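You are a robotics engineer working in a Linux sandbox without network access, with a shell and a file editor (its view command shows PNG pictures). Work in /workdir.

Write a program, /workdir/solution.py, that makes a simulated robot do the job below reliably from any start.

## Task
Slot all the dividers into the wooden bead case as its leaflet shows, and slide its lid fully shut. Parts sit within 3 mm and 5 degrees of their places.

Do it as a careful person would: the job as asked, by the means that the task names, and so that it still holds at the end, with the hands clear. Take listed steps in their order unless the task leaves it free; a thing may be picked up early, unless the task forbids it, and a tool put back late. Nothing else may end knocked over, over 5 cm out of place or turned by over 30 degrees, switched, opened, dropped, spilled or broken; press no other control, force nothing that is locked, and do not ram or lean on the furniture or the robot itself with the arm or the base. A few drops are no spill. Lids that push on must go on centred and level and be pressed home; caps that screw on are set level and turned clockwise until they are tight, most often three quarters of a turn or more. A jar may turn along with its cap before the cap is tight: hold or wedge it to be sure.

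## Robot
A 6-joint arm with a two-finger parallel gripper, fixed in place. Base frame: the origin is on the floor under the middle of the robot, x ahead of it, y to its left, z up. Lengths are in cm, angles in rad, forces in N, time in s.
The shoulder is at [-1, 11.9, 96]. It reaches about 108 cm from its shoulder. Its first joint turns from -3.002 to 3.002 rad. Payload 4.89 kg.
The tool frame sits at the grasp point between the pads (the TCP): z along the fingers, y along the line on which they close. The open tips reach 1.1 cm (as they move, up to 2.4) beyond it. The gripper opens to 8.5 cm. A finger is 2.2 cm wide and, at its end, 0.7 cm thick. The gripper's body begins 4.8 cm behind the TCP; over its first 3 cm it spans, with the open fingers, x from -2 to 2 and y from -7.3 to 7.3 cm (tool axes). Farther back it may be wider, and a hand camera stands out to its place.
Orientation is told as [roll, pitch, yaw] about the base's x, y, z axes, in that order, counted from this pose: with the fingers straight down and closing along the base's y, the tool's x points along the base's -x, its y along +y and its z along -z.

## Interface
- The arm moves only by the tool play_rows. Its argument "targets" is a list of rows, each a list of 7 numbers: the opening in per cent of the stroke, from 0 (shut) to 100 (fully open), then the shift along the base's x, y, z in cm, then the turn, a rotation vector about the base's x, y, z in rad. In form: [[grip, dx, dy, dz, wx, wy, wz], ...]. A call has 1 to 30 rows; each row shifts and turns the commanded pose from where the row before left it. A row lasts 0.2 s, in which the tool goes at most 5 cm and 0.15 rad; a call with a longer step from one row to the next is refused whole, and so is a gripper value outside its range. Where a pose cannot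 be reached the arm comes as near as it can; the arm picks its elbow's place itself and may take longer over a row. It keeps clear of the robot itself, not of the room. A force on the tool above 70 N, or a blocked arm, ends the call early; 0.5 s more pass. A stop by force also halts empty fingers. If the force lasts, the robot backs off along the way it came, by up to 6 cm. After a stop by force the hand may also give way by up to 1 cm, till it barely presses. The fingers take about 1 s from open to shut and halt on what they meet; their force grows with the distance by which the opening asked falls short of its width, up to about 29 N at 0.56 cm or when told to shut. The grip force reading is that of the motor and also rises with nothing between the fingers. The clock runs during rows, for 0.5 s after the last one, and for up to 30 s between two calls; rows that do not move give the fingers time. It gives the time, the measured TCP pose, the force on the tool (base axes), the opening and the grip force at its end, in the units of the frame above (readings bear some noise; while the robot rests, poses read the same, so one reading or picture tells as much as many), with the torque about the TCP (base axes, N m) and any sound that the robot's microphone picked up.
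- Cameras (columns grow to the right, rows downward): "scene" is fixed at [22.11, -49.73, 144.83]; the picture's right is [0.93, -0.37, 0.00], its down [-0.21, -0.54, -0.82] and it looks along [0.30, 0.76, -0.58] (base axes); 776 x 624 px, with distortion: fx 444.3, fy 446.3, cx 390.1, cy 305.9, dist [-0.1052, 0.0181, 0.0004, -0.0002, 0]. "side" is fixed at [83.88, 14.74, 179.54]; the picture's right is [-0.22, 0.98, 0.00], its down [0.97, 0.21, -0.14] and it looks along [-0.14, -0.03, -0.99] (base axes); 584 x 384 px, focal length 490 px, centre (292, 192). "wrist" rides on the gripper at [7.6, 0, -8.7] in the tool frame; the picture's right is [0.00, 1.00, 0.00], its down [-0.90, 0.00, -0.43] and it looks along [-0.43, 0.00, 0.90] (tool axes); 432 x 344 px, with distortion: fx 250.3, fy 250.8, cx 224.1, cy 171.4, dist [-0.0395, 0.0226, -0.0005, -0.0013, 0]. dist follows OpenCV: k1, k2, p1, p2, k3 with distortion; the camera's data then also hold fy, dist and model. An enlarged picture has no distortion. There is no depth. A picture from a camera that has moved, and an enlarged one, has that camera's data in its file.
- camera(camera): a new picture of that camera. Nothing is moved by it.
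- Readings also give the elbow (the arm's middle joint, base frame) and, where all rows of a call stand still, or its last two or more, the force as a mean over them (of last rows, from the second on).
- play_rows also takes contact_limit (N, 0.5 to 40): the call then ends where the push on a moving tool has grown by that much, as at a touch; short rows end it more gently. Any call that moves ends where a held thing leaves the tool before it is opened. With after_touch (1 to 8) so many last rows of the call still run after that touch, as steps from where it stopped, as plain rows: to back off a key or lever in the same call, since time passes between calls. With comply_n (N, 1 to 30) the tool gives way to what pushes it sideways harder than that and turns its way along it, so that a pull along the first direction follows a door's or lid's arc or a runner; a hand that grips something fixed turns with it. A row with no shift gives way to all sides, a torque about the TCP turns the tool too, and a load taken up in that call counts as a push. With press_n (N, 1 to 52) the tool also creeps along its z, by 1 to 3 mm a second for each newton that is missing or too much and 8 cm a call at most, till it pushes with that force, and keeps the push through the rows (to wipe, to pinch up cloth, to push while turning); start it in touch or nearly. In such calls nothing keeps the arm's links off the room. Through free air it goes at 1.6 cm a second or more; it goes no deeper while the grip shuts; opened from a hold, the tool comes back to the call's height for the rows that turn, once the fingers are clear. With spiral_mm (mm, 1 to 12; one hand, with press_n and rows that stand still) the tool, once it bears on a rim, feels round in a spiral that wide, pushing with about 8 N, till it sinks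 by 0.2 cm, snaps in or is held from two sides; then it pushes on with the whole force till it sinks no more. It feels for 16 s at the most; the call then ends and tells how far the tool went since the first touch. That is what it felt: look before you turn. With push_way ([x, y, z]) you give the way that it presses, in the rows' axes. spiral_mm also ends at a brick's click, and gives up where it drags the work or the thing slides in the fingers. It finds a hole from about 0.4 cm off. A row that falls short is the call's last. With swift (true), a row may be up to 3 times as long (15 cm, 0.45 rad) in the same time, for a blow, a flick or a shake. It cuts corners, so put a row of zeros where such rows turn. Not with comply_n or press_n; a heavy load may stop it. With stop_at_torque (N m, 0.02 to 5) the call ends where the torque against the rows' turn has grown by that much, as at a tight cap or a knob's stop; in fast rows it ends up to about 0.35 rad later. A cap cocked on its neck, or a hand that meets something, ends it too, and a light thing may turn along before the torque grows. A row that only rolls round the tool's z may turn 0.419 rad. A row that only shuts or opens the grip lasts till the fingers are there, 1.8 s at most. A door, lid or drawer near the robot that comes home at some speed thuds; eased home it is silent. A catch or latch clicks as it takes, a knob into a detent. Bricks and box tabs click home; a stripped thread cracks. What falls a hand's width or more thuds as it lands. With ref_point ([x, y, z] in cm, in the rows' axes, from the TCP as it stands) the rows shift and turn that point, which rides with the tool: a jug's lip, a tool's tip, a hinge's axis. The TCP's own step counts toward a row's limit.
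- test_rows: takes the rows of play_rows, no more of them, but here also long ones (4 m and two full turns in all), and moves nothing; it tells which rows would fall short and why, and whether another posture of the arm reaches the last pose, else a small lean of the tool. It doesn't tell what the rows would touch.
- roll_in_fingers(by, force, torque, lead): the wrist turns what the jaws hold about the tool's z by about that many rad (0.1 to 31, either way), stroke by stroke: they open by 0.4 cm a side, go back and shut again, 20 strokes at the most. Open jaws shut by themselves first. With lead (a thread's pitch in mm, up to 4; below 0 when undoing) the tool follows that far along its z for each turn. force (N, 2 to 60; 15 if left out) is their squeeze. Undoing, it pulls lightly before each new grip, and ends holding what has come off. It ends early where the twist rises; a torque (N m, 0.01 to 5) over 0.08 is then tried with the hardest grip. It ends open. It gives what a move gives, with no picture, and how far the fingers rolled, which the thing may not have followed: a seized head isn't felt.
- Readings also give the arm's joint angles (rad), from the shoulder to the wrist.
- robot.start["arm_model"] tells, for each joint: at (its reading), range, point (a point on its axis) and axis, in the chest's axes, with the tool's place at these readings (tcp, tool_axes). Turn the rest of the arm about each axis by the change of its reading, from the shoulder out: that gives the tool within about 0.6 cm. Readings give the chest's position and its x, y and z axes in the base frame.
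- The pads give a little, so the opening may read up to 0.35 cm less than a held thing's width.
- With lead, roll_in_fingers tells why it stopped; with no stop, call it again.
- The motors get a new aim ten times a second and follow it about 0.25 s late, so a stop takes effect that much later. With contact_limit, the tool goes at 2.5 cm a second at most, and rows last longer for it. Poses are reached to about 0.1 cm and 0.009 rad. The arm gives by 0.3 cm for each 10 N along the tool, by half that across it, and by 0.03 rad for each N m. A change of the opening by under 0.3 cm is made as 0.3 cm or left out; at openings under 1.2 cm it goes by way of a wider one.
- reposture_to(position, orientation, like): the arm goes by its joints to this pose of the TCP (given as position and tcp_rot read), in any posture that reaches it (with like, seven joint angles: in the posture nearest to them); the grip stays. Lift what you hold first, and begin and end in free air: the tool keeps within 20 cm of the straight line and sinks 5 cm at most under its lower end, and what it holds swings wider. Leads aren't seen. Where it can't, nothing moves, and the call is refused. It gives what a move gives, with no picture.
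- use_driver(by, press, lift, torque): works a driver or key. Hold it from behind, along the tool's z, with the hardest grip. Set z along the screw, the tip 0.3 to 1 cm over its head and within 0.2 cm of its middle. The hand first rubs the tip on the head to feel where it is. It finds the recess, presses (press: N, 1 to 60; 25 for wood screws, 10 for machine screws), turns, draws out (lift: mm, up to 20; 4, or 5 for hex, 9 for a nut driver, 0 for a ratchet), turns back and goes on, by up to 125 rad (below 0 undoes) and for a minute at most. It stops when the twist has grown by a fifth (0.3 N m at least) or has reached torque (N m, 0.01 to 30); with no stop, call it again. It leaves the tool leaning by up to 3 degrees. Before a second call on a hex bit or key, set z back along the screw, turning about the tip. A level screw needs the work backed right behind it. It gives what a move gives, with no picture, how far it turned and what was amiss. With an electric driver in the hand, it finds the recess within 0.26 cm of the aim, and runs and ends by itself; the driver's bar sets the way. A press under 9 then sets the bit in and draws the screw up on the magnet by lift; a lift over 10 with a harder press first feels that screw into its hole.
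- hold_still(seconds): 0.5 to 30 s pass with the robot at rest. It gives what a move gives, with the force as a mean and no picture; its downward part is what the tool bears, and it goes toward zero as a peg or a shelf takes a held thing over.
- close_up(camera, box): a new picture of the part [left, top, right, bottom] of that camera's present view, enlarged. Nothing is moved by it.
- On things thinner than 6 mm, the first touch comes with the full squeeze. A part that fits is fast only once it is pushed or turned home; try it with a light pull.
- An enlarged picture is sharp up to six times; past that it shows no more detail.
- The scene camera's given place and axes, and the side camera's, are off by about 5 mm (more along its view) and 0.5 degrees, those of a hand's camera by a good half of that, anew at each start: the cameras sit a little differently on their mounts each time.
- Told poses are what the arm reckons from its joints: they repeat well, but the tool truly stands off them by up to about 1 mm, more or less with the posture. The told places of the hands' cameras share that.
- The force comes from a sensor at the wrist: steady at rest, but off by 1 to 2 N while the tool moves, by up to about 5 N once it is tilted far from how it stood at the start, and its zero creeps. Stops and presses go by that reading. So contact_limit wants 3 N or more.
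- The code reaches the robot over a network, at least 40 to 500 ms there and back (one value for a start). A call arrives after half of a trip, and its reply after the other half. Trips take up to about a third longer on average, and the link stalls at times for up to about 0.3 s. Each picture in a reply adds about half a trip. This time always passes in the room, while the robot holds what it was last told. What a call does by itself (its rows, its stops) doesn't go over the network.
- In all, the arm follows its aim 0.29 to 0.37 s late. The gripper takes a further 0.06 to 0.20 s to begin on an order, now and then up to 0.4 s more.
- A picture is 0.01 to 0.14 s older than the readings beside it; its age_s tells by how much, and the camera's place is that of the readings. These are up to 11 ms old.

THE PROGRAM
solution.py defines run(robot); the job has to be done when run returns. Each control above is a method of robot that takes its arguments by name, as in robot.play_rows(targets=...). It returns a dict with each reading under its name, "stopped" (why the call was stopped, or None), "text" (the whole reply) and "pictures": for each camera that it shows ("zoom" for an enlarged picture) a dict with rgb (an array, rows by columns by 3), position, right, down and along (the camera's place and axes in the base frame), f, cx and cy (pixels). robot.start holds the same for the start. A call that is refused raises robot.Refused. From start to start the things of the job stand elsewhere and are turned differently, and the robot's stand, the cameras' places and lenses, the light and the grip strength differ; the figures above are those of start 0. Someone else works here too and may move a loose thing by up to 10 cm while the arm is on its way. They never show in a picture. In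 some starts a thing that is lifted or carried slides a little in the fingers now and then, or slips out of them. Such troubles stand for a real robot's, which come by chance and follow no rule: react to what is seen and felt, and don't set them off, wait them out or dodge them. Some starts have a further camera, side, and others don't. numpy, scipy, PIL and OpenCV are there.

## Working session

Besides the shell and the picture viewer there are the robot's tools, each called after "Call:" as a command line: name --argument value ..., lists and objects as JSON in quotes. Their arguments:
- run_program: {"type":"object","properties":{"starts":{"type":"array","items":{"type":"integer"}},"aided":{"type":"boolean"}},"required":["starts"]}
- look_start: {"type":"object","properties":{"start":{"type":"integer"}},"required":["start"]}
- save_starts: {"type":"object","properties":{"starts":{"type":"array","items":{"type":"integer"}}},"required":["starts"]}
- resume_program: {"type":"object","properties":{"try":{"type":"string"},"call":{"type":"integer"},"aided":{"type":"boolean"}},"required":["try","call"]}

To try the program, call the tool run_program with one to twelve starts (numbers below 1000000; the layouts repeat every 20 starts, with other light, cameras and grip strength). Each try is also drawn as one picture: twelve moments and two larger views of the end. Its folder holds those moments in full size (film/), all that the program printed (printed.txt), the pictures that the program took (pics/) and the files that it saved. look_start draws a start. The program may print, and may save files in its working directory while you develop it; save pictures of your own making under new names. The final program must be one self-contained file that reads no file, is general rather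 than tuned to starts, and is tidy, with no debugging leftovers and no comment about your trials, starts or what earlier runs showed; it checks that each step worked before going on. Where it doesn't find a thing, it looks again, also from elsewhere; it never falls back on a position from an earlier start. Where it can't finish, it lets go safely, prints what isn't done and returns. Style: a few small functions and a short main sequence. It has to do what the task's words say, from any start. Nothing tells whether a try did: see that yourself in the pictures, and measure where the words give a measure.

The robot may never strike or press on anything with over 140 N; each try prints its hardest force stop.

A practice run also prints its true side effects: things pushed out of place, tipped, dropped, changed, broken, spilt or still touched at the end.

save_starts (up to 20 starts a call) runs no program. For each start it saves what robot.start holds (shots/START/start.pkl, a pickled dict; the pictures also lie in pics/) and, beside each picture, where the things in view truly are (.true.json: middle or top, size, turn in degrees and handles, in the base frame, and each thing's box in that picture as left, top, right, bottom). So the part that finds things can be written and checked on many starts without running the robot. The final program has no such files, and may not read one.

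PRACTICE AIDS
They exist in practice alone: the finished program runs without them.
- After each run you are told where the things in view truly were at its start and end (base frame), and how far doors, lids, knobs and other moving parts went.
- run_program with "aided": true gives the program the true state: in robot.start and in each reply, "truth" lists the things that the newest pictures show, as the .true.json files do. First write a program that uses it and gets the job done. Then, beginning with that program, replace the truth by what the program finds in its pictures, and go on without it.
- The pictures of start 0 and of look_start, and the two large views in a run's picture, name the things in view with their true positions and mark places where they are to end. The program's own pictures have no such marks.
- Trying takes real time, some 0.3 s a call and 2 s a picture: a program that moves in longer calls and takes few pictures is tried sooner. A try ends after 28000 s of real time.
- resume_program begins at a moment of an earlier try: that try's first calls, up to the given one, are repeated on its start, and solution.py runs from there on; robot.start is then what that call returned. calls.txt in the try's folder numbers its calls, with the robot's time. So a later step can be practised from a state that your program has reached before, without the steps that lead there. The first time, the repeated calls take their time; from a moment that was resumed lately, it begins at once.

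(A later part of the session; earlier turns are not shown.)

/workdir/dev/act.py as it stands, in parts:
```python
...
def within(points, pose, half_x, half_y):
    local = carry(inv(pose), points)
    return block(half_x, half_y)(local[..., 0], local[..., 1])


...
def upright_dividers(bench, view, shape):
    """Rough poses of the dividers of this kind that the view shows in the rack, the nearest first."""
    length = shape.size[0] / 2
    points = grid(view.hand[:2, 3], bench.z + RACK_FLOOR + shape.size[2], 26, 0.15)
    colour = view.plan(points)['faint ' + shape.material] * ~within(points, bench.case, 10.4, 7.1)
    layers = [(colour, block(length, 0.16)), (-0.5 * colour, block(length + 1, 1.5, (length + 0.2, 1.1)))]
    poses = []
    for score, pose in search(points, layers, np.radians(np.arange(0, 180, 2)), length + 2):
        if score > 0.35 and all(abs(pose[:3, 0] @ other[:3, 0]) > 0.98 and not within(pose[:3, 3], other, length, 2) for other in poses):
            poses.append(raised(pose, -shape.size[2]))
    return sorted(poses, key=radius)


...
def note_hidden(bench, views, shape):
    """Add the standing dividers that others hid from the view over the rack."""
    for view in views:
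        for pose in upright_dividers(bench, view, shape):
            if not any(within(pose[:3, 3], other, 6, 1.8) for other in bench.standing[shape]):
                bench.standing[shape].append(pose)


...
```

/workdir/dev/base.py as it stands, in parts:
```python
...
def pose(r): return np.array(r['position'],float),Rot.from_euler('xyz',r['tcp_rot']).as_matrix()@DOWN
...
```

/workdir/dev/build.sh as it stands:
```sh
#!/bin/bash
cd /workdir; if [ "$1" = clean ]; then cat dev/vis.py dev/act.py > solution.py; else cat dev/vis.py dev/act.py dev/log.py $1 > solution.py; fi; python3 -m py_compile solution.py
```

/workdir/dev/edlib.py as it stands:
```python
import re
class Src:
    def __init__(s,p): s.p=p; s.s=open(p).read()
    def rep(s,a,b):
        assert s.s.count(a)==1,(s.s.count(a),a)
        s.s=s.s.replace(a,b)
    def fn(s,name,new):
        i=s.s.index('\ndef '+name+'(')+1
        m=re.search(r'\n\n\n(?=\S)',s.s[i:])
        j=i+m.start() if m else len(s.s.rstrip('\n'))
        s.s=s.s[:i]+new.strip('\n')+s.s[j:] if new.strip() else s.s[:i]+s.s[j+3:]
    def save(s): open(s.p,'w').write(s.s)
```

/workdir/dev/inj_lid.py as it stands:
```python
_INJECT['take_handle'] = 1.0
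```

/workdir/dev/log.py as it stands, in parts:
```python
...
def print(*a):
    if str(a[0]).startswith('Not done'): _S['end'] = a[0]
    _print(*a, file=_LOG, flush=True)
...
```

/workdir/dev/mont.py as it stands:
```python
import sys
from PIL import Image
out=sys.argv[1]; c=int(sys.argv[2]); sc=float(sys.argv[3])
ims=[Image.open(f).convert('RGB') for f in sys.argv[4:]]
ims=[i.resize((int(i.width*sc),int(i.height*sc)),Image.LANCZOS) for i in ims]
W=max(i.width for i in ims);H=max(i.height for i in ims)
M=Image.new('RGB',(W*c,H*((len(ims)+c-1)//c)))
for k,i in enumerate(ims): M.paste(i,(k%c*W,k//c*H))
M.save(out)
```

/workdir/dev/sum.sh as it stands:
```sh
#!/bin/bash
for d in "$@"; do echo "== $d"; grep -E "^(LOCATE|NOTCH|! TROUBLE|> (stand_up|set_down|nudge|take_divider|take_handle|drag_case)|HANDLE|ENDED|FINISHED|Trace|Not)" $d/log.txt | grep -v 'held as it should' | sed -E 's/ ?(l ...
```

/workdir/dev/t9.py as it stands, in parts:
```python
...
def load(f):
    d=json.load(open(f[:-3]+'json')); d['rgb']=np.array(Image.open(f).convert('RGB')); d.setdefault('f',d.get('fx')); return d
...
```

```bash
cd /workdir && python3 - <<'E'
import sys; sys.path.insert(0,'dev')
from edlib import Src
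s=Src('dev/act.py')
s.rep("""            if not any(within(pose[:3, 3], other, 6, 1.8) for other in bench.standing[shape]):
""","""            is_known = any(within(pose[:3, 3], other, 6, 1.8) for other in bench.standing[shape])
            if within(pose[:3, 3], bench.rack, 3, 17) and not is_known:
""")
s.rep("shape.size[2], 26, 0.15)","shape.size[2], 25, 0.15)")
s.save()
E
dev/build.sh dev/inj_lid.py
```

```text
(no output)
```

Call:
run_program --starts '[160,163,166,169,172,177]' --aided true

```text
start 160: the program ran to its end; ended at 972 s after 444 calls; force stops 0; side effects: none; picture: runs/025_start160/film.png
truly, at the start (base frame, cm): wooden bead case middle [75.5, 5.5, 76.1], turned 88.0 degrees; long divider middle [84.1, 29.2, 76.0], turned -108.0 degrees; long divider middle [92.7, 26.4, 76.0], turned -108.0 degrees; short divider middle [78.4, 31.0, 76.0], turned -108.0 degrees; short divider middle [81.2, 30.1, 76.0], turned -108.0 degrees; short divider middle [86.9, 28.3, 76.0], turned -108.0 degrees; short divider middle [89.8, 27.4, 76.0], turned -108.0 degrees; short divider middle [95.5, 25.5, 76.0], turned -108.0 degrees; sliding lid middle [72.4, -14.7, 74.9], turned -5.0 degrees
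truly, at the end (base frame, cm): wooden bead case middle [67.2, 7.5, 76.1], turned 88.0 degrees; long divider middle [65.3, 7.6, 75.8], turned 88.0 degrees; long divider middle [69.1, 7.4, 75.8], turned 88.0 degrees; short divider middle [67.0, 1.7, 75.8], turned -2.0 degrees; short divider middle [67.5, 13.3, 75.8], turned 178.0 degrees; short divider middle [67.1, 4.6, 75.8], turned -3.0 degrees; short divider middle [67.3, 10.4, 75.8], turned -2.0 degrees; short divider middle [67.2, 7.5, 75.8], turned -2.0 degrees; sliding lid middle [67.5, 7.5, 78.2], turned 88.0 degrees; case leaflet middle [95.1, -5.2, 88.9], turned -88.0 degrees; divider rack middle [84.3, 29.2, 74.8], turned -107.0 degrees
FINISHED
8 troubles

start 163: the program ran to its end; ended at 695 s after 357 calls; force stops 0; side effects: none; picture: runs/025_start163/film.png
truly, at the start (base frame, cm): wooden bead case middle [73.9, -2.0, 76.1], turned 93.0 degrees; long divider middle [61.2, 32.1, 76.0], turned -81.0 degrees; long divider middle [70.1, 33.4, 76.0], turned -81.0 degrees; short divider middle [55.3, 31.2, 76.0], turned -81.0 degrees; short divider middle [58.3, 31.6, 76.0], turned -81.0 degrees; short divider middle [64.2, 32.5, 76.0], turned -81.0 degrees; short divider middle [67.2, 33.0, 76.0], turned -81.0 degrees; short divider middle [73.1, 33.8, 76.0], turned -81.0 degrees; sliding lid middle [56.9, -16.1, 74.9], turned 100.0 degrees; pink melon bead middle [60.1, -41.0, 75.8], turned -90.0 degrees; gold spacer bead middle [65.3, -41.0, 75.4], turned -90.0 degrees; sample stand middle [77.1, -30.5, 82.3], turned -70.0 degrees; pin board middle [67.9, -41.0, 74.7], turned -90.0 degrees; purple round bead middle [70.5, -41.0, 75.7], turned -90.0 degrees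; yellow round bead middle [75.7, -41.0, 75.7], turned -90.0 degrees
truly, at the end (base frame, cm): wooden bead case middle [65.7, 1.6, 76.1], turned 164.0 degrees; long divider middle [65.2, -0.3, 75.8], turned -17.0 degrees; long divider middle [66.3, 3.4, 75.8], turned -17.0 degrees; short divider middle [71.2, -0.1, 75.8], turned -106.0 degrees; short divider middle [60.2, 3.2, 75.8], turned -106.0 degrees; short divider middle [68.5, 0.7, 75.8], turned 74.0 degrees; short divider middle [63.0, 2.4, 75.8], turned 74.0 degrees; short divider middle [65.7, 1.5, 75.8], turned 74.0 degrees; sliding lid middle [65.8, 1.8, 78.2], turned 164.0 degrees; case leaflet middle [89.1, 10.0, 88.9], turned -90.0 degrees; divider rack middle [64.3, 32.5, 74.8], turned -82.0 degrees; sample stand middle [77.1, -30.5, 82.3], turned -70.0 degrees
FINISHED
1 troubles

start 166: the program ran to its end; ended at 1187 s after 573 calls; force stops 0; side effects: none; picture: runs/025_start166/film.png
truly, at the start (base frame, cm): wooden bead case middle [78.1, -10.2, 76.1], turned 160.0 degrees; long divider middle [76.2, 21.5, 76.0], turned -114.0 degrees; long divider middle [84.4, 17.8, 76.0], turned -114.0 degrees; short divider middle [70.8, 24.0, 76.0], turned -114.0 degrees; short divider middle [73.5, 22.7, 76.0], turned -114.0 degrees; short divider middle [79.0, 20.2, 76.0], turned -114.0 degrees; short divider middle [81.7, 19.0, 76.0], turned -114.0 degrees; short divider middle [87.2, 16.5, 76.0], turned -114.0 degrees; sliding lid middle [77.6, -36.5, 74.9], turned 102.0 degrees; divider rack middle [79.0, 20.2, 74.8], turned -114.0 degrees
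truly, at the end (base frame, cm): wooden bead case middle [78.0, -10.9, 76.1], turned 159.0 degrees; long divider middle [77.3, -12.7, 75.8], turned 160.0 degrees; long divider middle [78.6, -9.1, 75.8], turned 160.0 degrees; short divider middle [83.4, -12.9, 75.8], turned -111.0 degrees; short divider middle [72.5, -8.9, 75.8], turned -111.0 degrees; short divider middle [80.7, -11.9, 75.8], turned -111.0 degrees; short divider middle [75.3, -9.9, 75.8], turned -110.0 degrees; short divider middle [78.0, -10.9, 75.8], turned -111.0 degrees; sliding lid middle [78.0, -10.6, 78.2], turned 159.0 degrees; case leaflet middle [102.0, -8.6, 88.9], turned -93.0 degrees; divider rack middle [79.1, 20.2, 74.8], turned -115.0 degrees; sample stand middle [92.1, -45.5, 82.3], turned -70.0 degrees
FINISHED
18 troubles

start 169: the program ran to its end; ended at 863 s after 432 calls; force stops 0; side effects: none; picture: runs/025_start169/film.png
truly, at the start (base frame, cm): wooden bead case middle [70.3, -6.5, 76.1], turned 51.0 degrees; long divider middle [69.1, 19.2, 76.0], turned -91.0 degrees; long divider middle [78.1, 19.1, 76.0], turned -91.0 degrees; short divider middle [63.1, 19.3, 76.0], turned -91.0 degrees; short divider middle [66.1, 19.3, 76.0], turned -91.0 degrees; short divider middle [72.1, 19.2, 76.0], turned -91.0 degrees; short divider middle [75.1, 19.1, 76.0], turned -91.0 degrees; short divider middle [81.1, 19.0, 76.0], turned -91.0 degrees; sliding lid middle [66.9, -29.3, 74.9], turned -171.0 degrees; divider rack middle [72.1, 19.2, 74.8], turned -91.0 degrees; case leaflet middle [89.9, 1.5, 88.9], turned -90.0 degrees
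truly, at the end (base frame, cm): wooden bead case middle [66.0, -6.1, 76.1], turned 22.0 degrees; long divider middle [65.2, -4.4, 75.8], turned -158.0 degrees; long divider middle [66.7, -7.9, 75.8], turned 22.0 degrees; short divider middle [60.5, -8.3, 75.8], turned 112.0 degrees; short divider middle [71.3, -4.0, 75.8], turned 112.0 degrees; short divider middle [63.3, -7.2, 75.8], turned 111.0 degrees; short divider middle [68.6, -5.1, 75.8], turned 112.0 degrees; short divider middle [66.0, -6.1, 75.8], turned -69.0 degrees; sliding lid middle [66.1, -6.4, 78.2], turned 22.0 degrees; case leaflet middle [89.9, 1.5, 88.9], turned -90.0 degrees; divider rack middle [71.4, 19.2, 74.8], turned -91.0 degrees; sample stand middle [82.1, -45.5, 82.3], turned -70.0 degrees
FINISHED
4 troubles

start 172: the program ran to its end; ended at 882 s after 412 calls; force stops 0; side effects: none; picture: runs/025_start172/film.png
truly, at the start (base frame, cm): wooden bead case middle [64.6, 1.8, 76.1], turned -144.0 degrees; long divider middle [61.5, 31.0, 76.0], turned -109.0 degrees; long divider middle [70.0, 28.0, 76.0], turned -109.0 degrees; short divider middle [55.8, 32.9, 76.0], turned -109.0 degrees; short divider middle [58.7, 31.9, 76.0], turned -109.0 degrees; short divider middle [64.3, 30.0, 76.0], turned -109.0 degrees; short divider middle [67.2, 29.0, 76.0], turned -109.0 degrees; short divider middle [72.8, 27.1, 76.0], turned -109.0 degrees; sliding lid middle [60.2, -27.1, 74.9], turned 135.0 degrees; divider rack middle [64.3, 30.0, 74.8], turned -109.0 degrees
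truly, at the end (base frame, cm): wooden bead case middle [64.9, 1.3, 76.1], turned -145.0 degrees; long divider middle [66.0, -0.3, 75.8], turned -145.0 degrees; long divider middle [63.8, 2.8, 75.8], turned -145.0 degrees; short divider middle [69.7, 4.7, 75.8], turned -55.0 degrees; short divider middle [60.2, -2.1, 75.8], turned 125.0 degrees; short divider middle [67.3, 2.9, 75.8], turned 126.0 degrees; short divider middle [62.5, -0.4, 75.8], turned 125.0 degrees; short divider middle [64.9, 1.3, 75.8], turned 125.0 degrees; sliding lid middle [64.7, 1.5, 78.2], turned -145.0 degrees; case leaflet middle [87.8, 0.1, 88.9], turned -89.0 degrees; divider rack middle [64.1, 30.1, 74.8], turned -109.0 degrees
FINISHED
6 troubles

start 177: the program ran to its end; ended at 680 s after 341 calls; force stops 0; side effects: none; picture: runs/025_start177/film.png
truly, at the start (base frame, cm): wooden bead case middle [60.9, 1.3, 76.1], turned -69.0 degrees; long divider middle [54.1, 31.3, 76.0], turned -61.0 degrees; long divider middle [62.0, 35.7, 76.0], turned -61.0 degrees; short divider middle [48.9, 28.4, 76.0], turned -61.0 degrees; short divider middle [51.5, 29.9, 76.0], turned -61.0 degrees; short divider middle [56.7, 32.8, 76.0], turned -61.0 degrees; short divider middle [59.3, 34.3, 76.0], turned -61.0 degrees; short divider middle [64.6, 37.2, 76.0], turned -61.0 degrees; sliding lid middle [54.7, -25.2, 74.9], turned 73.0 degrees; sample stand middle [72.1, -30.5, 82.3], turned -70.0 degrees; pink melon bead middle [55.1, -41.0, 75.8], turned -90.0 degrees; gold spacer bead middle [60.3, -41.0, 75.4], turned -90.0 degrees; purple round bead middle [65.5, -41.0, 75.7], turned -90.0 degrees; pin board middle [62.9, -41.0, 74.7], turned -90.0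 degrees
truly, at the end (base frame, cm): wooden bead case middle [61.6, 1.5, 76.1], turned -70.0 degrees; long divider middle [63.4, 2.1, 75.8], turned -70.0 degrees; long divider middle [59.8, 0.8, 75.8], turned -70.0 degrees; short divider middle [59.5, 6.9, 75.8], turned 20.0 degrees; short divider middle [63.6, -4.0, 75.8], turned 20.0 degrees; short divider middle [60.6, 4.2, 75.8], turned 20.0 degrees; short divider middle [62.5, -1.2, 75.8], turned 20.0 degrees; short divider middle [61.6, 1.5, 75.8], turned 20.0 degrees; sliding lid middle [61.3, 1.4, 78.2], turned -70.0 degrees; case leaflet middle [83.2, 17.4, 88.9], turned -92.0 degrees; sample stand middle [72.1, -30.5, 82.3], turned -70.0 degrees; divider rack middle [56.5, 32.7, 74.8], turned -62.0 degrees; pink melon bead middle [55.1, -41.0, 75.8], turned -90.0 degrees; gold spacer bead middle [60.3, -41.0, 75.4], turned -90.0 degrees; purple round bead middle [65.5, -41.0, 75.7], turned -90.0 degrees; pin board middle [62.9, -41.0, 74.7], turned -90.0 degrees
FINISHED
2 troubles
```

```bash
cd /workdir && W=330 dev/sum.sh runs/025_* | grep -v '^> take_divider | top [0-9.]* | $'
```

```text
== runs/025_start160

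> take_divider | ! slot_in stopped in row 11: LEFT | 
LOCATE 1 [75.39, 32.35, 75.04] [-37.4, -2.2, 86.6] TRUE ([75.2, 32.3, 74.7], -39.0, 90) | ! pick_up the fingers missed the | 
LOCATE 2 [75.28, 32.27, 75.13] [-39.2, -4.3, -85.1] TRUE ([75.2, 32.3, 74.7], -39.0, 90) | > set_down | ! pick_up the isn't held upright | 
LOCATE 3 [64.45, -0.3, 74.34] [-84.3, 1.9, -88.0] TRUE ([64.5, -0.2, 74.1], -84.0, 90) | U 0.0 | L 0.74 | > stand_up | ! stand_up stopped in row 6: LEFT | 
LOCATE 4 [60.12, -0.34, 74.47] [68.1, 0.7, -79.1] TRUE ([60.1, -0.5, 74.1], -113.0, 90) | U 0.77 | L 0.0 | > stand_up | top 0.0 | 
LOCATE 5 lid [72.06, -18.56, 75.34] [173.7, 4.7, -47.2] TRUE ([72.4, -14.7, 74.9], -5.0, 0) | HANDLE [-24.31, 2.67, 0.3] [-93.3, 0.0, 0.0] | > drag_case | 
LOCATE 6 lid [72.07, -18.64, 75.33] [175.1, 0.7, -45.9] TRUE ([72.4, -14.7, 74.9], -5.0, 0) | HANDLE [-26.06, -5.39, 0.3] [-93.2, 0.0, 0.0] | 
> take_handle | 
! take_handle the fingers missed the lid | 
LOCATE 7 lid [74.12, -24.19, 75.44] [174.3, -7.0, 46.9] TRUE ([74.4, -20.3, 74.9], -3.0, 0) | HANDLE [-31.51, -7.74, 0.3] [-91.1, 0.0, 0.0] | 
> take_handle | ! enter_lid INJECTED in row 13: LEFT | 
LOCATE 8 lid [75.63, 0.28, 78.51] [-0.1, 11.3, -50.1] TRUE ([75.7, 4.2, 78.0], 0.0, 19) | HANDLE [-6.99, -8.18, 3.59] [-87.8, 21.3, -2.8] | 
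> take_handle | 
LOCATE 9 lid [78.33, 7.2, 78.58] [86.2, -4.2, 45.5] TRUE ([74.4, 7.2, 78.2], 88.0, 1) | HANDLE [0.05, -10.88, 3.54] [0.4, 1.1, -0.5] | 
LOCATE 10 lid [71.46, 7.45, 78.61] [86.7, 4.2, -45.4] TRUE ([67.5, 7.5, 78.2], 88.0, 0) | HANDLE [0.04, -4.26, 3.62] [0.3, 0.1, -0.6] | FINISHED | 

== runs/025_start163

LOCATE 1 lid [60.8, -15.33, 75.33] [96.7, -9.2, 45.1] TRUE ([56.9, -16.1, 74.9], 100.0, 0) | HANDLE [-12.85, 13.71, 0.3] [7.6, 0.0, 0.0] | > drag_case | 
LOCATE 2 lid [60.88, -15.32, 75.12] [98.6, 4.1, -50.6] TRUE ([56.9, -16.1, 74.9], 100.0, 0) | HANDLE [-0.17, 17.94, 0.3] [-62.7, 0.0, 0.0] | 
> take_handle | ! enter_lid INJECTED in row 9: LEFT | 
LOCATE 3 lid [62.9, -4.8, 79.22] [100.1, -7.9, -48.8] TRUE ([59.0, -5.4, 78.4], 101.0, 19) | HANDLE [0.96, 7.04, 4.33] [-61.7, -17.7, -8.6] | 
> take_handle | 
LOCATE 4 lid [69.0, 12.29, 78.46] [163.4, -0.7, -50.0] TRUE ([67.8, 8.5, 78.2], 163.0, 1) | HANDLE [-0.08, -10.95, 3.55] [-0.4, 0.7, 1.3] | 
LOCATE 5 lid [66.95, 5.6, 78.7] [162.9, 0.2, -44.4] TRUE ([65.8, 1.8, 78.2], 164.0, 0) | HANDLE [0.0, -4.28, 3.6] [-0.2, 0.6, 0.2] | FINISHED | 

== runs/025_start166

> take_divider | ! slot_in stopped in row 16: LEFT | 
LOCATE 1 [83.11, 18.2, 77.61] [-7.6, -1.3, -87.6] TRUE ([82.8, 18.3, 77.6], 173.0, 90) | ! pick_up stopped in row 5: LEFT | 
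LOCATE 2 [82.99, 19.11, 77.65] [-7.5, -0.1, -88.6] TRUE ([83.0, 19.1, 77.5], 173.0, 90) | > set_down | ! set_down stopped in row 9: LEFT | 
LOCATE 3 [79.29, 3.48, 74.29] [-11.3, -0.7, 87.1] TRUE ([79.3, 3.5, 74.1], 169.0, 90) | U 0.01 | L 0.64 | > stand_up | ! stand_up stopped in row 5: LEFT | 
LOCATE 4 [80.57, 11.72, 74.22] [-26.0, -0.7, 89.0] TRUE ([80.5, 11.8, 74.1], 154.0, 90) | > set_down | ! pick_up the isn't held upright | 
LOCATE 5 [79.53, 4.46, 74.3] [-13.7, 0.3, -85.9] TRUE ([79.5, 4.5, 74.1], 168.0, 90) | U 0.01 | L 0.72 | > stand_up | top 0.26 | 
> take_divider | ! slot_in stopped in row 8: LEFT | 
LOCATE 6 [76.68, 24.22, 76.0] [63.1, -5.3, -73.0] TRUE ([76.5, 24.5, 75.7], -116.0, 90) | ! pick_up the fingers missed the | 
LOCATE 7 [76.7, 24.24, 75.87] [63.5, -5.6, -78.0] TRUE ([76.5, 24.5, 75.7], -116.0, 90) | ! pick_up the fingers missed the | 
LOCATE 8 [76.64, 24.19, 75.97] [63.4, -5.3, -73.7] TRUE ([76.5, 24.5, 75.7], -116.0, 90) | > nudge | ! pick_up the lies out of grasp | 
LOCATE 9 [77.98, 26.92, 75.46] [63.6, 8.8, 89.5] TRUE ([77.9, 27.1, 75.5], -116.0, 90) | > set_down | ! pick_up the isn't held upright | 
LOCATE 10 [80.86, 4.44, 74.23] [-12.9, 1.0, 89.4] TRUE ([80.7, 4.5, 74.1], 168.0, 90) | ! pick_up the fingers missed the | 
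LOCATE 11 [75.43, 1.12, 74.16] [-12.9, -0.0, -87.1] TRUE ([75.3, 1.2, 74.1], 168.0, 90) | > set_down | ! pick_up the isn't held upright | 
LOCATE 12 [80.47, 4.47, 74.19] [-13.3, -0.7, -89.1] TRUE ([80.4, 4.5, 74.1], 168.0, 90) | U 0.0 | L 0.64 | > stand_up | top 0.0 | 
LOCATE 13 lid [81.47, -35.78, 75.32] [101.2, 1.5, -51.8] TRUE ([77.6, -36.5, 74.9], 102.0, 0) | HANDLE [-12.06, 22.64, 0.3] [-57.6, 0.0, 0.0] | 
LOCATE 14 lid [81.4, -35.81, 75.49] [103.1, -2.6, 46.3] TRUE ([77.6, -36.5, 74.9], 102.0, 0) | HANDLE [-12.06, 22.64, 0.3] [-57.5, 0.0, 0.0] | 
> take_handle | ! enter_lid INJECTED in row 12: LEFT | 
LOCATE 15 lid [81.82, -17.81, 79.79] [104.7, -9.2, -45.8] TRUE ([77.9, -18.5, 78.8], 105.0, 21) | HANDLE [-5.97, 5.46, 4.88] [-55.2, -17.6, -11.2] | 
> take_handle | ! enter_lid INJECTED in row 12: LEFT | 
LOCATE 16 lid [82.33, -9.58, 79.5] [117.9, 1.5, -51.2] TRUE ([78.8, -11.5, 79.1], 119.0, 0) | HANDLE [-3.6, -2.17, 4.49] [-41.0, 0.9, -1.6] | 
> take_handle | 
LOCATE 17 lid [82.0, -0.18, 78.45] [158.0, 4.4, -48.8] TRUE ([80.5, -3.9, 78.2], 160.0, 1) | HANDLE [0.02, -10.9, 3.51] [-0.2, 2.9, -1.3] | 
LOCATE 18 lid [79.52, -6.96, 78.4] [159.3, -4.9, -52.2] TRUE ([78.0, -10.6, 78.2], 159.0, 0) | HANDLE [0.04, -4.28, 3.56] [-0.2, 0.4, -0.3] | FINISHED | 

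== runs/025_start169

LOCATE 1 lid [66.25, -25.42, 75.3] [7.7, 1.7, -53.8] TRUE ([66.9, -29.3, 74.9], -171.0, 0) | HANDLE [-17.07, -8.92, 0.3] [138.2, 0.0, 0.0] | > drag_case | 
LOCATE 2 lid [66.36, -25.41, 75.14] [9.3, 1.1, -52.0] TRUE ([66.9, -29.3, 74.9], -171.0, 0) | HANDLE [-6.99, -17.3, 0.3] [166.7, 0.0, 0.0] | 
> take_handle | ! enter_lid INJECTED in row 11: LEFT | 
LOCATE 3 lid [68.4, -14.31, 78.2] [26.1, 3.0, 48.9] TRUE ([70.0, -17.9, 76.8], -154.0, 16) | HANDLE [-0.99, -7.72, 3.31] [-176.9, 1.7, -14.2] | 
> take_handle | ! enter_lid INJECTED in row 5: LEFT | 
LOCATE 4 lid [68.19, -14.73, 78.11] [26.5, 0.4, 46.7] TRUE ([69.8, -18.3, 76.7], -155.0, 16) | HANDLE [-1.31, -8.01, 3.19] [-177.8, 1.6, -14.8] | 
> take_handle | ! enter_lid INJECTED in row 9: LEFT | 
LOCATE 5 lid [68.06, -6.46, 78.97] [33.4, 3.5, -51.6] TRUE ([70.2, -9.8, 78.8], -147.0, 3) | HANDLE [1.84, -0.45, 4.11] [-169.4, 4.6, 2.6] | 
> take_handle | ! enter_lid INJECTED in row 16: LEFT | 
LOCATE 6 lid [67.58, -6.57, 79.31] [119.0, -2.7, -49.3] TRUE ([71.1, -4.7, 79.1], -62.0, 0) | HANDLE [1.26, -0.39, 4.48] [-85.1, -0.7, 1.2] | 
> take_handle | 
LOCATE 7 lid [70.34, -16.71, 78.3] [22.3, -3.3, -45.4] TRUE ([68.7, -13.1, 78.2], 22.0, 1) | HANDLE [0.04, -10.92, 3.46] [-0.0, -1.0, 0.7] | 
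LOCATE 8 lid [67.6, -10.08, 78.44] [22.4, 3.4, -53.0] TRUE ([66.1, -6.4, 78.2], 22.0, 0) | HANDLE [-0.0, -4.24, 3.57] [-0.2, -0.3, 1.1] | FINISHED | 

== runs/025_start172

> take_divider | ! slot_in stopped in row 17: LEFT | 
LOCATE 1 [64.81, 29.94, 76.16] [67.8, 4.9, 15.2] TRUE ([64.3, 30.0, 76.0], -109.0, 3) | > nudge | ! pick_up the lies out of grasp | 
LOCATE 2 [62.09, 34.92, 77.61] [8.5, -2.2, 83.3] TRUE ([62.1, 35.2, 77.5], -171.0, 90) | U 0.61 | L 0.0 | > stand_up | ! stand_up stopped in row 28: LEFT | 
LOCATE 3 [76.36, 17.39, 74.12] [25.0, -0.1, -89.6] TRUE ([76.3, 17.5, 74.1], 26.0, 90) | U 0.01 | L 0.61 | > stand_up | top 0.0 | 
LOCATE 4 lid [62.91, -24.4, 75.2] [135.7, -1.7, -52.1] TRUE ([60.2, -27.1, 74.9], 135.0, 0) | HANDLE [16.24, 20.21, 0.3] [-79.9, 0.0, 0.0] | 
LOCATE 5 lid [63.01, -24.36, 75.23] [133.6, 2.1, -47.8] TRUE ([60.2, -27.1, 74.9], 135.0, 0) | HANDLE [16.28, 20.2, 0.3] [-80.0, 0.0, 0.0] | 
> take_handle | ! enter_lid INJECTED in row 9: LEFT | 
LOCATE 6 lid [60.1, -11.94, 78.52] [153.5, 0.2, -48.8] TRUE ([58.6, -15.2, 77.0], 156.0, 20) | HANDLE [11.26, 8.22, 3.79] [-59.9, 1.4, -17.5] | 
> take_handle | 
LOCATE 7 lid [58.37, 10.44, 78.48] [34.3, 3.1, -49.7] TRUE ([60.6, 7.3, 78.2], -145.0, 1) | HANDLE [0.02, -11.14, 3.49] [-0.2, 0.5, 2.0] | 
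LOCATE 8 lid [62.39, 4.56, 78.61] [34.8, 3.1, -50.1] TRUE ([64.7, 1.5, 78.2], -145.0, 0) | HANDLE [0.01, -4.28, 3.6] [-0.1, 0.5, 0.5] | FINISHED | 

== runs/025_start177

LOCATE 1 lid [58.49, -26.31, 75.22] [71.0, 1.6, -42.8] TRUE ([54.7, -25.2, 74.9], 73.0, 0) | HANDLE [24.9, -12.06, 0.3] [141.9, 0.0, 0.0] | 
LOCATE 2 lid [58.54, -26.29, 75.09] [72.9, -2.9, -48.0] TRUE ([54.7, -25.2, 74.9], 73.0, 0) | HANDLE [24.87, -12.08, 0.3] [141.7, 0.0, 0.0] | 
> take_handle | ! enter_lid INJECTED in row 5: LEFT | 
LOCATE 3 lid [59.82, -26.82, 75.15] [70.0, 1.3, -48.5] TRUE ([56.0, -25.6, 74.9], 71.0, 0) | HANDLE [25.82, -10.97, 0.3] [139.4, 0.0, 0.0] | 
> take_handle | ! enter_lid INJECTED in row 9: LEFT | 
LOCATE 4 lid [60.89, -16.31, 77.57] [75.6, -21.3, -46.5] TRUE ([57.0, -15.4, 77.5], 78.0, 16) | HANDLE [16.09, -6.11, 2.81] [146.6, -15.9, 0.1] | 
> take_handle | 
LOCATE 5 lid [50.8, -2.54, 78.46] [111.9, 1.7, -43.9] TRUE ([54.5, -1.1, 78.2], -69.0, 1) | HANDLE [0.05, -11.02, 3.47] [0.1, -0.7, 2.2] | 
LOCATE 6 lid [57.52, -0.03, 78.44] [109.0, -7.1, -45.9] TRUE ([61.3, 1.4, 78.2], -70.0, 0) | HANDLE [-0.0, -4.24, 3.55] [0.1, 0.1, 1.3] | FINISHED | 
```

```bash
cd /workdir && python3 - <<'E'
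import json,glob,collections
for s in range(20):
    c=collections.Counter(); sizes=set()
    best=None
    for f in glob.glob(f'shots/{s}/pics/*.true.json'):
        d=json.load(open(f)); ts=d if isinstance(d,list) else d.get('things',d)
        cc=collections.Counter(t['name'] for t in ts)
        for k,v in cc.items(): c[k]=max(c[k],v)
        for t in ts:
            if 'divider' in t['name'] or 'case' in t['name'] or 'lid' in t['name']: sizes.add((t['name'][:6],tuple(t['size'])))
    print(s,c['long divider'],c['short divider'],hash(frozenset(sizes))%1000,len(sizes))
print(sizes)
E
python3 dev/mont.py /tmp/m.png 2 0.8 runs/025_start163/film.png >/dev/null; ls runs/025_start163 | head -20; python3 -c "
from PIL import Image; print(Image.open('/workdir/runs/025_start163/film.png').size)"
```

```text
0 2 5 803 4
1 2 5 803 4
2 2 5 803 4
3 2 5 136 6
4 2 5 803 4
5 2 5 803 4
6 2 5 803 4
7 2 5 443 5
8 2 5 803 4
9 2 5 803 4
10 2 5 443 5
11 2 5 803 4
12 2 5 803 4
13 2 5 443 5
14 2 5 613 5
15 2 5 803 4
16 2 5 613 5
17 2 5 136 6
18 2 5 613 5
19 2 5 803 4
{('wooden', (19.8, 13.2, 4.2)), ('slidin', (18.8, 12.6, 1.9)), ('long d', (17.9, 0.3, 2.8)), ('short ', (11.9, 0.3, 2.8))}
calls.txt
film
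film.png
log.txt
pics
printed.txt
solution.py
stray01.pkl
stray02.pkl
stray03.pkl
stray04.pkl
stray05.pkl
(1280, 1000)
```

View /workdir/runs/025_start163/film.png

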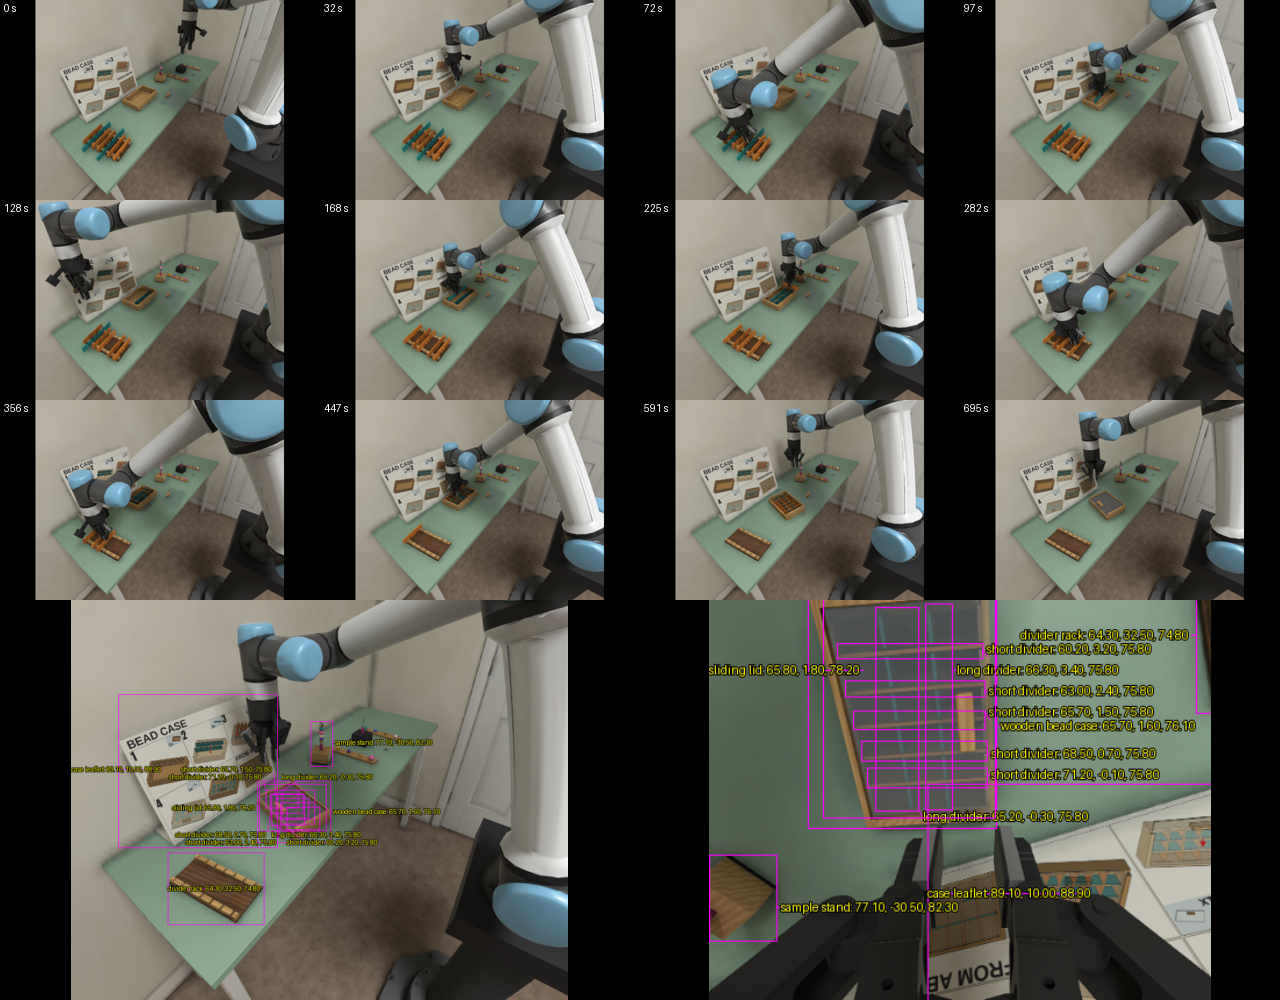

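```bash
cd /workdir && ls runs/001* runs/002* 2>/dev/null | head -30; ls runs/00[1-3]*/pics | grep zoom | head
```

```text
runs/002_start6:
calls.txt
case0.pkl
case0.png
case1.pkl
case1.png
case2.pkl
case2.png
film
film.png
leaf.pkl
leaf.png
leaf2.pkl
leaf2.png
leafz0.pkl
leafz0.png
leafz1.pkl
leafz1.png
leafz2.pkl
leafz2.png
lid.pkl
lid.png
pics
printed.txt
rack.pkl
rack.png
solution.py
001_zoom.json
001_zoom.png
004_zoom.json
004_zoom.png
005_zoom.json
005_zoom.png
006_zoom.json
006_zoom.png
009_zoom.json
009_zoom.png
```

```bash
cd /workdir && python3 dev/mont.py /tmp/m.png 2 1 runs/002_start6/leafz0.png runs/002_start6/leafz1.png runs/002_start6/leafz2.png runs/002_start6/leaf2.png; python3 -c "
from PIL import Image; print(Image.open('/tmp/m.png').size)"
```

```text
(864, 688)
```

View /tmp/m.png

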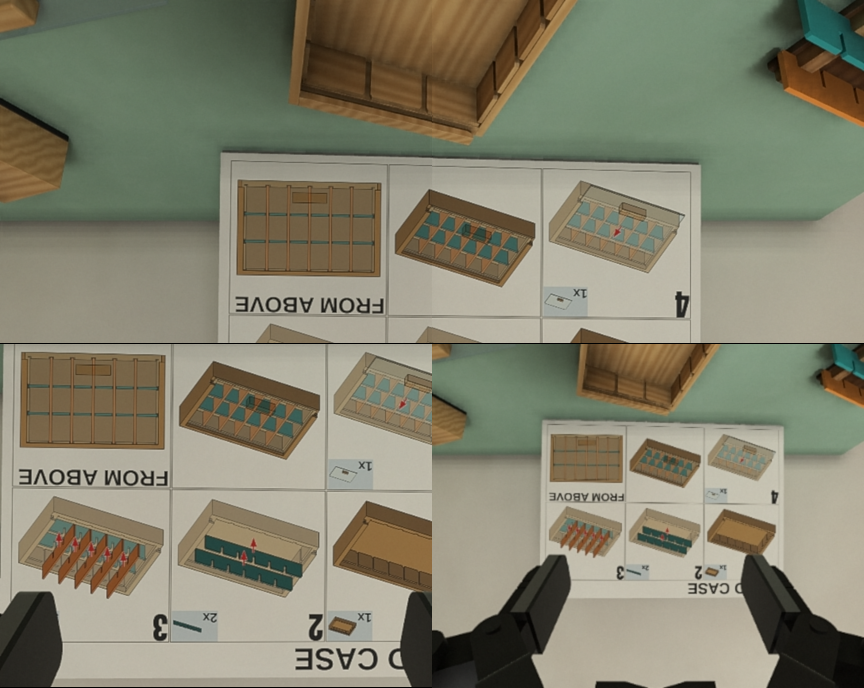

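```bash
cd /workdir && cat dev/vis.py dev/act.py | awk 'length>120{n++} END{print n, NR}'; python3 - <<'E'
import pickle
for s in (0,3,7,12,18):
    d=pickle.load(open(f'shots/{s}/start.pkl','rb'))
    m=d['arm_model']; 
    js=m['joints'] if 'joints' in m else m
    print(s,d['position'],d.get('chest_position') or d.get('chest position'),[ (j['point'],j['axis']) for j in js][:2] if isinstance(js,list) else list(js))
print(d.keys())
E
python3 -m pyflakes --version; python3 -m pycodestyle --version; python3 -m black --version
```

```text
37 1155
0 [44.27, 38.33, 109.14] [-0.01, 0.01, 96.0] ['at', 'range', 'point', 'axis', 'slides', 'tcp', 'tool_axes']
3 [54.85, 11.41, 107.09] [0.01, -0.03, 95.99] ['at', 'range', 'point', 'axis', 'slides', 'tcp', 'tool_axes']
7 [48.59, -18.78, 104.54] [-0.0, -0.01, 96.02] ['at', 'range', 'point', 'axis', 'slides', 'tcp', 'tool_axes']
12 [44.63, -12.05, 101.02] [0.01, 0.02, 95.98] ['at', 'range', 'point', 'axis', 'slides', 'tcp', 'tool_axes']
18 [52.29, 20.24, 100.87] [-0.01, -0.01, 95.99] ['at', 'range', 'point', 'axis', 'slides', 'tcp', 'tool_axes']
dict_keys(['stopped', 'text', 't', 'position', 'tcp_rot', 'ft_force', 'wrist_torque', 'finger_gap', 'grasp_force', 'joint angles', 'elbow', 'chest position', 'chest axes', 'pictures', 'arm_model'])
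python3.13: No module named pyflakes
python3.13: No module named pycodestyle
python3.13: No module named black
```

```bash
cd /workdir && python3 - <<'E'
import pickle
for s in (0,3,7,12,18):
    m=pickle.load(open(f'shots/{s}/start.pkl','rb'))['arm_model']
    print(s,m['point'][:2],m['axis'][:2])
E
cat dev/vis.py dev/act.py | awk 'length>120{print NR": "$0}'
```

```text
0 [[6.0, 0.0, 0.0], [-1.05, 11.86, 0.0]] [[0.0, 0.0, 1.0], [-0.511, 0.8596, 0.0]]
3 [[6.0, 0.0, 0.0], [6.56, 13.79, 0.0]] [[0.0, 0.0, 1.0], [0.0408, 0.9992, 0.0]]
7 [[6.0, 0.0, 0.0], [14.97, 10.49, 0.0]] [[0.0, 0.0, 1.0], [0.6497, 0.7602, 0.0]]
12 [[6.0, 0.0, 0.0], [14.23, 11.08, 0.0]] [[0.0, 0.0, 1.0], [0.596, 0.803, 0.0]]
18 [[6.0, 0.0, 0.0], [4.02, 13.66, 0.0]] [[0.0, 0.0, 1.0], [-0.1433, 0.9897, 0.0]]
110:             cv2.fillConvexPoly(covered, cv2.convexHull(self.pixels(carry(pose, box)).clip(-9999, 9999).astype(np.int32)), 1)
133:             score = score + cv2.filter2D(image.astype(np.float32), -1, kernel / kernel.sum(), borderType=cv2.BORDER_CONSTANT)
274:     shift, notch, height, side = np.meshgrid(np.arange(-0.4, 0.41, 0.05), shape.notches, heights, (-0.5, 0, 0.5), indexing='ij')
355:         count = int(max(np.linalg.norm((end - start)[:3]) / step, np.linalg.norm((end - start)[3:]) / min(0.13, step / 10))) + 1
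358:         return [[self.opening, *(b[:3, 3] - a[:3, 3]).tolist(), *Rotation.from_matrix(b[:3, :3] @ a[:3, :3].T).as_rotvec().tolist()]
422:         tops = [within(points, self.case, 9.9, 6.6) * np.where(within(points, self.case, 8.8, 5.8), FLOOR, CASE.size[2]),
424:         tops += [within(points, pose, shape.size[0] / 2, 0.2) * (pose[2, 3] + shape.size[2] - self.z) for shape, pose in self.dividers()]
449:         """Go up, across in front of the leaflet and down to the goal. The hand doesn't turn among the tall things to the
459:             path[1:1] = [frame(np.clip(x, self.edge + 15, self.back - 15), y, top, yaw_of(pose)) for (x, y), pose in route]
483:         pairs = [(a['table'] > 0, b['table'] > 0, a['seen'] * b['seen'] > 0) for a, b in zip(plans, plans[1:] + plans[:1])]
484:         return sum(np.sum((a ^ b) & both) for a, b, both in pairs) / (1 + sum(np.sum((a | b) & both) for a, b, both in pairs))
593:         if score > 0.35 and all(abs(pose[:3, 0] @ other[:3, 0]) > 0.98 and not within(pose[:3, 3], other, length, 2) for other in poses):
599:     """Look at the rack from straight over the nearest divider of this kind. The farthest of all marks the rack's end."""
611:             bench.standing = {kind: poses if kind is shape else upright_dividers(bench, view, kind) for kind in (LONG, SHORT)}
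643:     """Slide the rack a little by the divider in the fingers, if the last of its kind is out of reach or behind the leaflet."""
663:     fits = [fit([view], shape, pose @ frame(y=1.4 * lean, roll=lean), LEVEL, (1.2, 0.6, 0.3, 0.15)) for lean in (0, -0.13, 0.13)]
679:     """Look for a divider that lies about: under the hand, then all over the table. Gives the pose of its middle and the views."""
689:         score, pose = search(points, [(colour, block(shape.size[0] / 2, width)) for width in (0.3, 1.4)], HALF_TURN, 10)[0]
714:     """Ways to pinch a loose divider from above that are clear of the things about it. The nearer to the aim on its length,
742:         blocked = any(bench.heights(carry(frame(*shift[:3, 3] * part) @ spot, tip)).max() > pose[2, 3] + 0.5 for part in (0.5, 1))
743:         before, after = (np.maximum(bench.heights(carry(at, face)), pose[2, 3] - 0.4).mean() for at in (level, shift @ level))
747:     shift = min((frame(*level[:3, :3] @ way) for way in ((3.5, 0, 0), (-3.5, 0, 0), (0, 2.5, 0), (0, -2.5, 0))), key=cost)
762:     layers = [(3 * (free - plan['haze'].clip(0)), block(shape.size[0] / 2 + 1.5, 3.5)), (free - 0.02 * far, block(12, 7)),
768:     """Lower what the fingers hold onto the table there, and let go. A divider is leaned over, away from the tall things,
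780:     """Turn a divider that is held by its edges into one held by its faces: with the fingers pointing slightly upward and
792:     """Pick up a loose divider; gives its pose in the hand. If it can't be held upright, it is laid where that is easier."""
884:     corners = [frame(side * 9.45, 6.3, CASE.size[2], -side * np.pi / 4) @ frame(y=-0.39 * shape.size[0]) for side in (1, -1)]
885:     rest = max((bench.facing(bench.case @ pose) for pose in corners), key=lambda pose: pose[:3, 0] @ (bench.case @ slot)[:3, 0])
940:     """The pose of the lid's handle, if it is near this place. A lid on the table lies on the side where that looks hazy."""
965:     """Places where the lid's handle may be: where it was last, then where the table shows a hazy sheet with a wooden bar."""
1008:     tall = points[bench.wall | opened(taken & ~bench.front & ~within(points, bench.rack, 12, 15) & ~within(points, lid, 12, 9), 5)]
1016:         if radius(goal @ frame(y=-16.5)) > REACH - 2 or within(tall, goal @ frame(y=-12.7), 9.4 + margin, 6.3 + margin).any():
1019:                                       any(within(low, moved(move * part), 10.4, 7.1).any() for part in (0.25, 0.5, 0.75)))
1021:     moves = sorted(np.mgrid[-16:8.1:2, -12:12.1:2, -2:2.1:0.25].reshape(3, -1).T, key=lambda move: np.linalg.norm(move * (1, 1, 10)))
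1049:         return bench.case @ frame(0, depth - 6.6, LEDGE + height, roll=-dip) @ frame(y=-6.3, yaw=skew) @ HANDLE_ON_LID @ flip
1059:         held = true_up(arm, HANDLE, handle_at(11.5, CASE.size[2] - LEDGE, skew=0.25), held, bench.handle[2, 3] > bench.z + 0.6)
1108:         in_grooves = abs(x) < 1.5 and -17 < y < SHUT + 0.5 and 2.9 < z < 4 and min(abs(local[0, 0]), local[2, 2]) > 0.985
```

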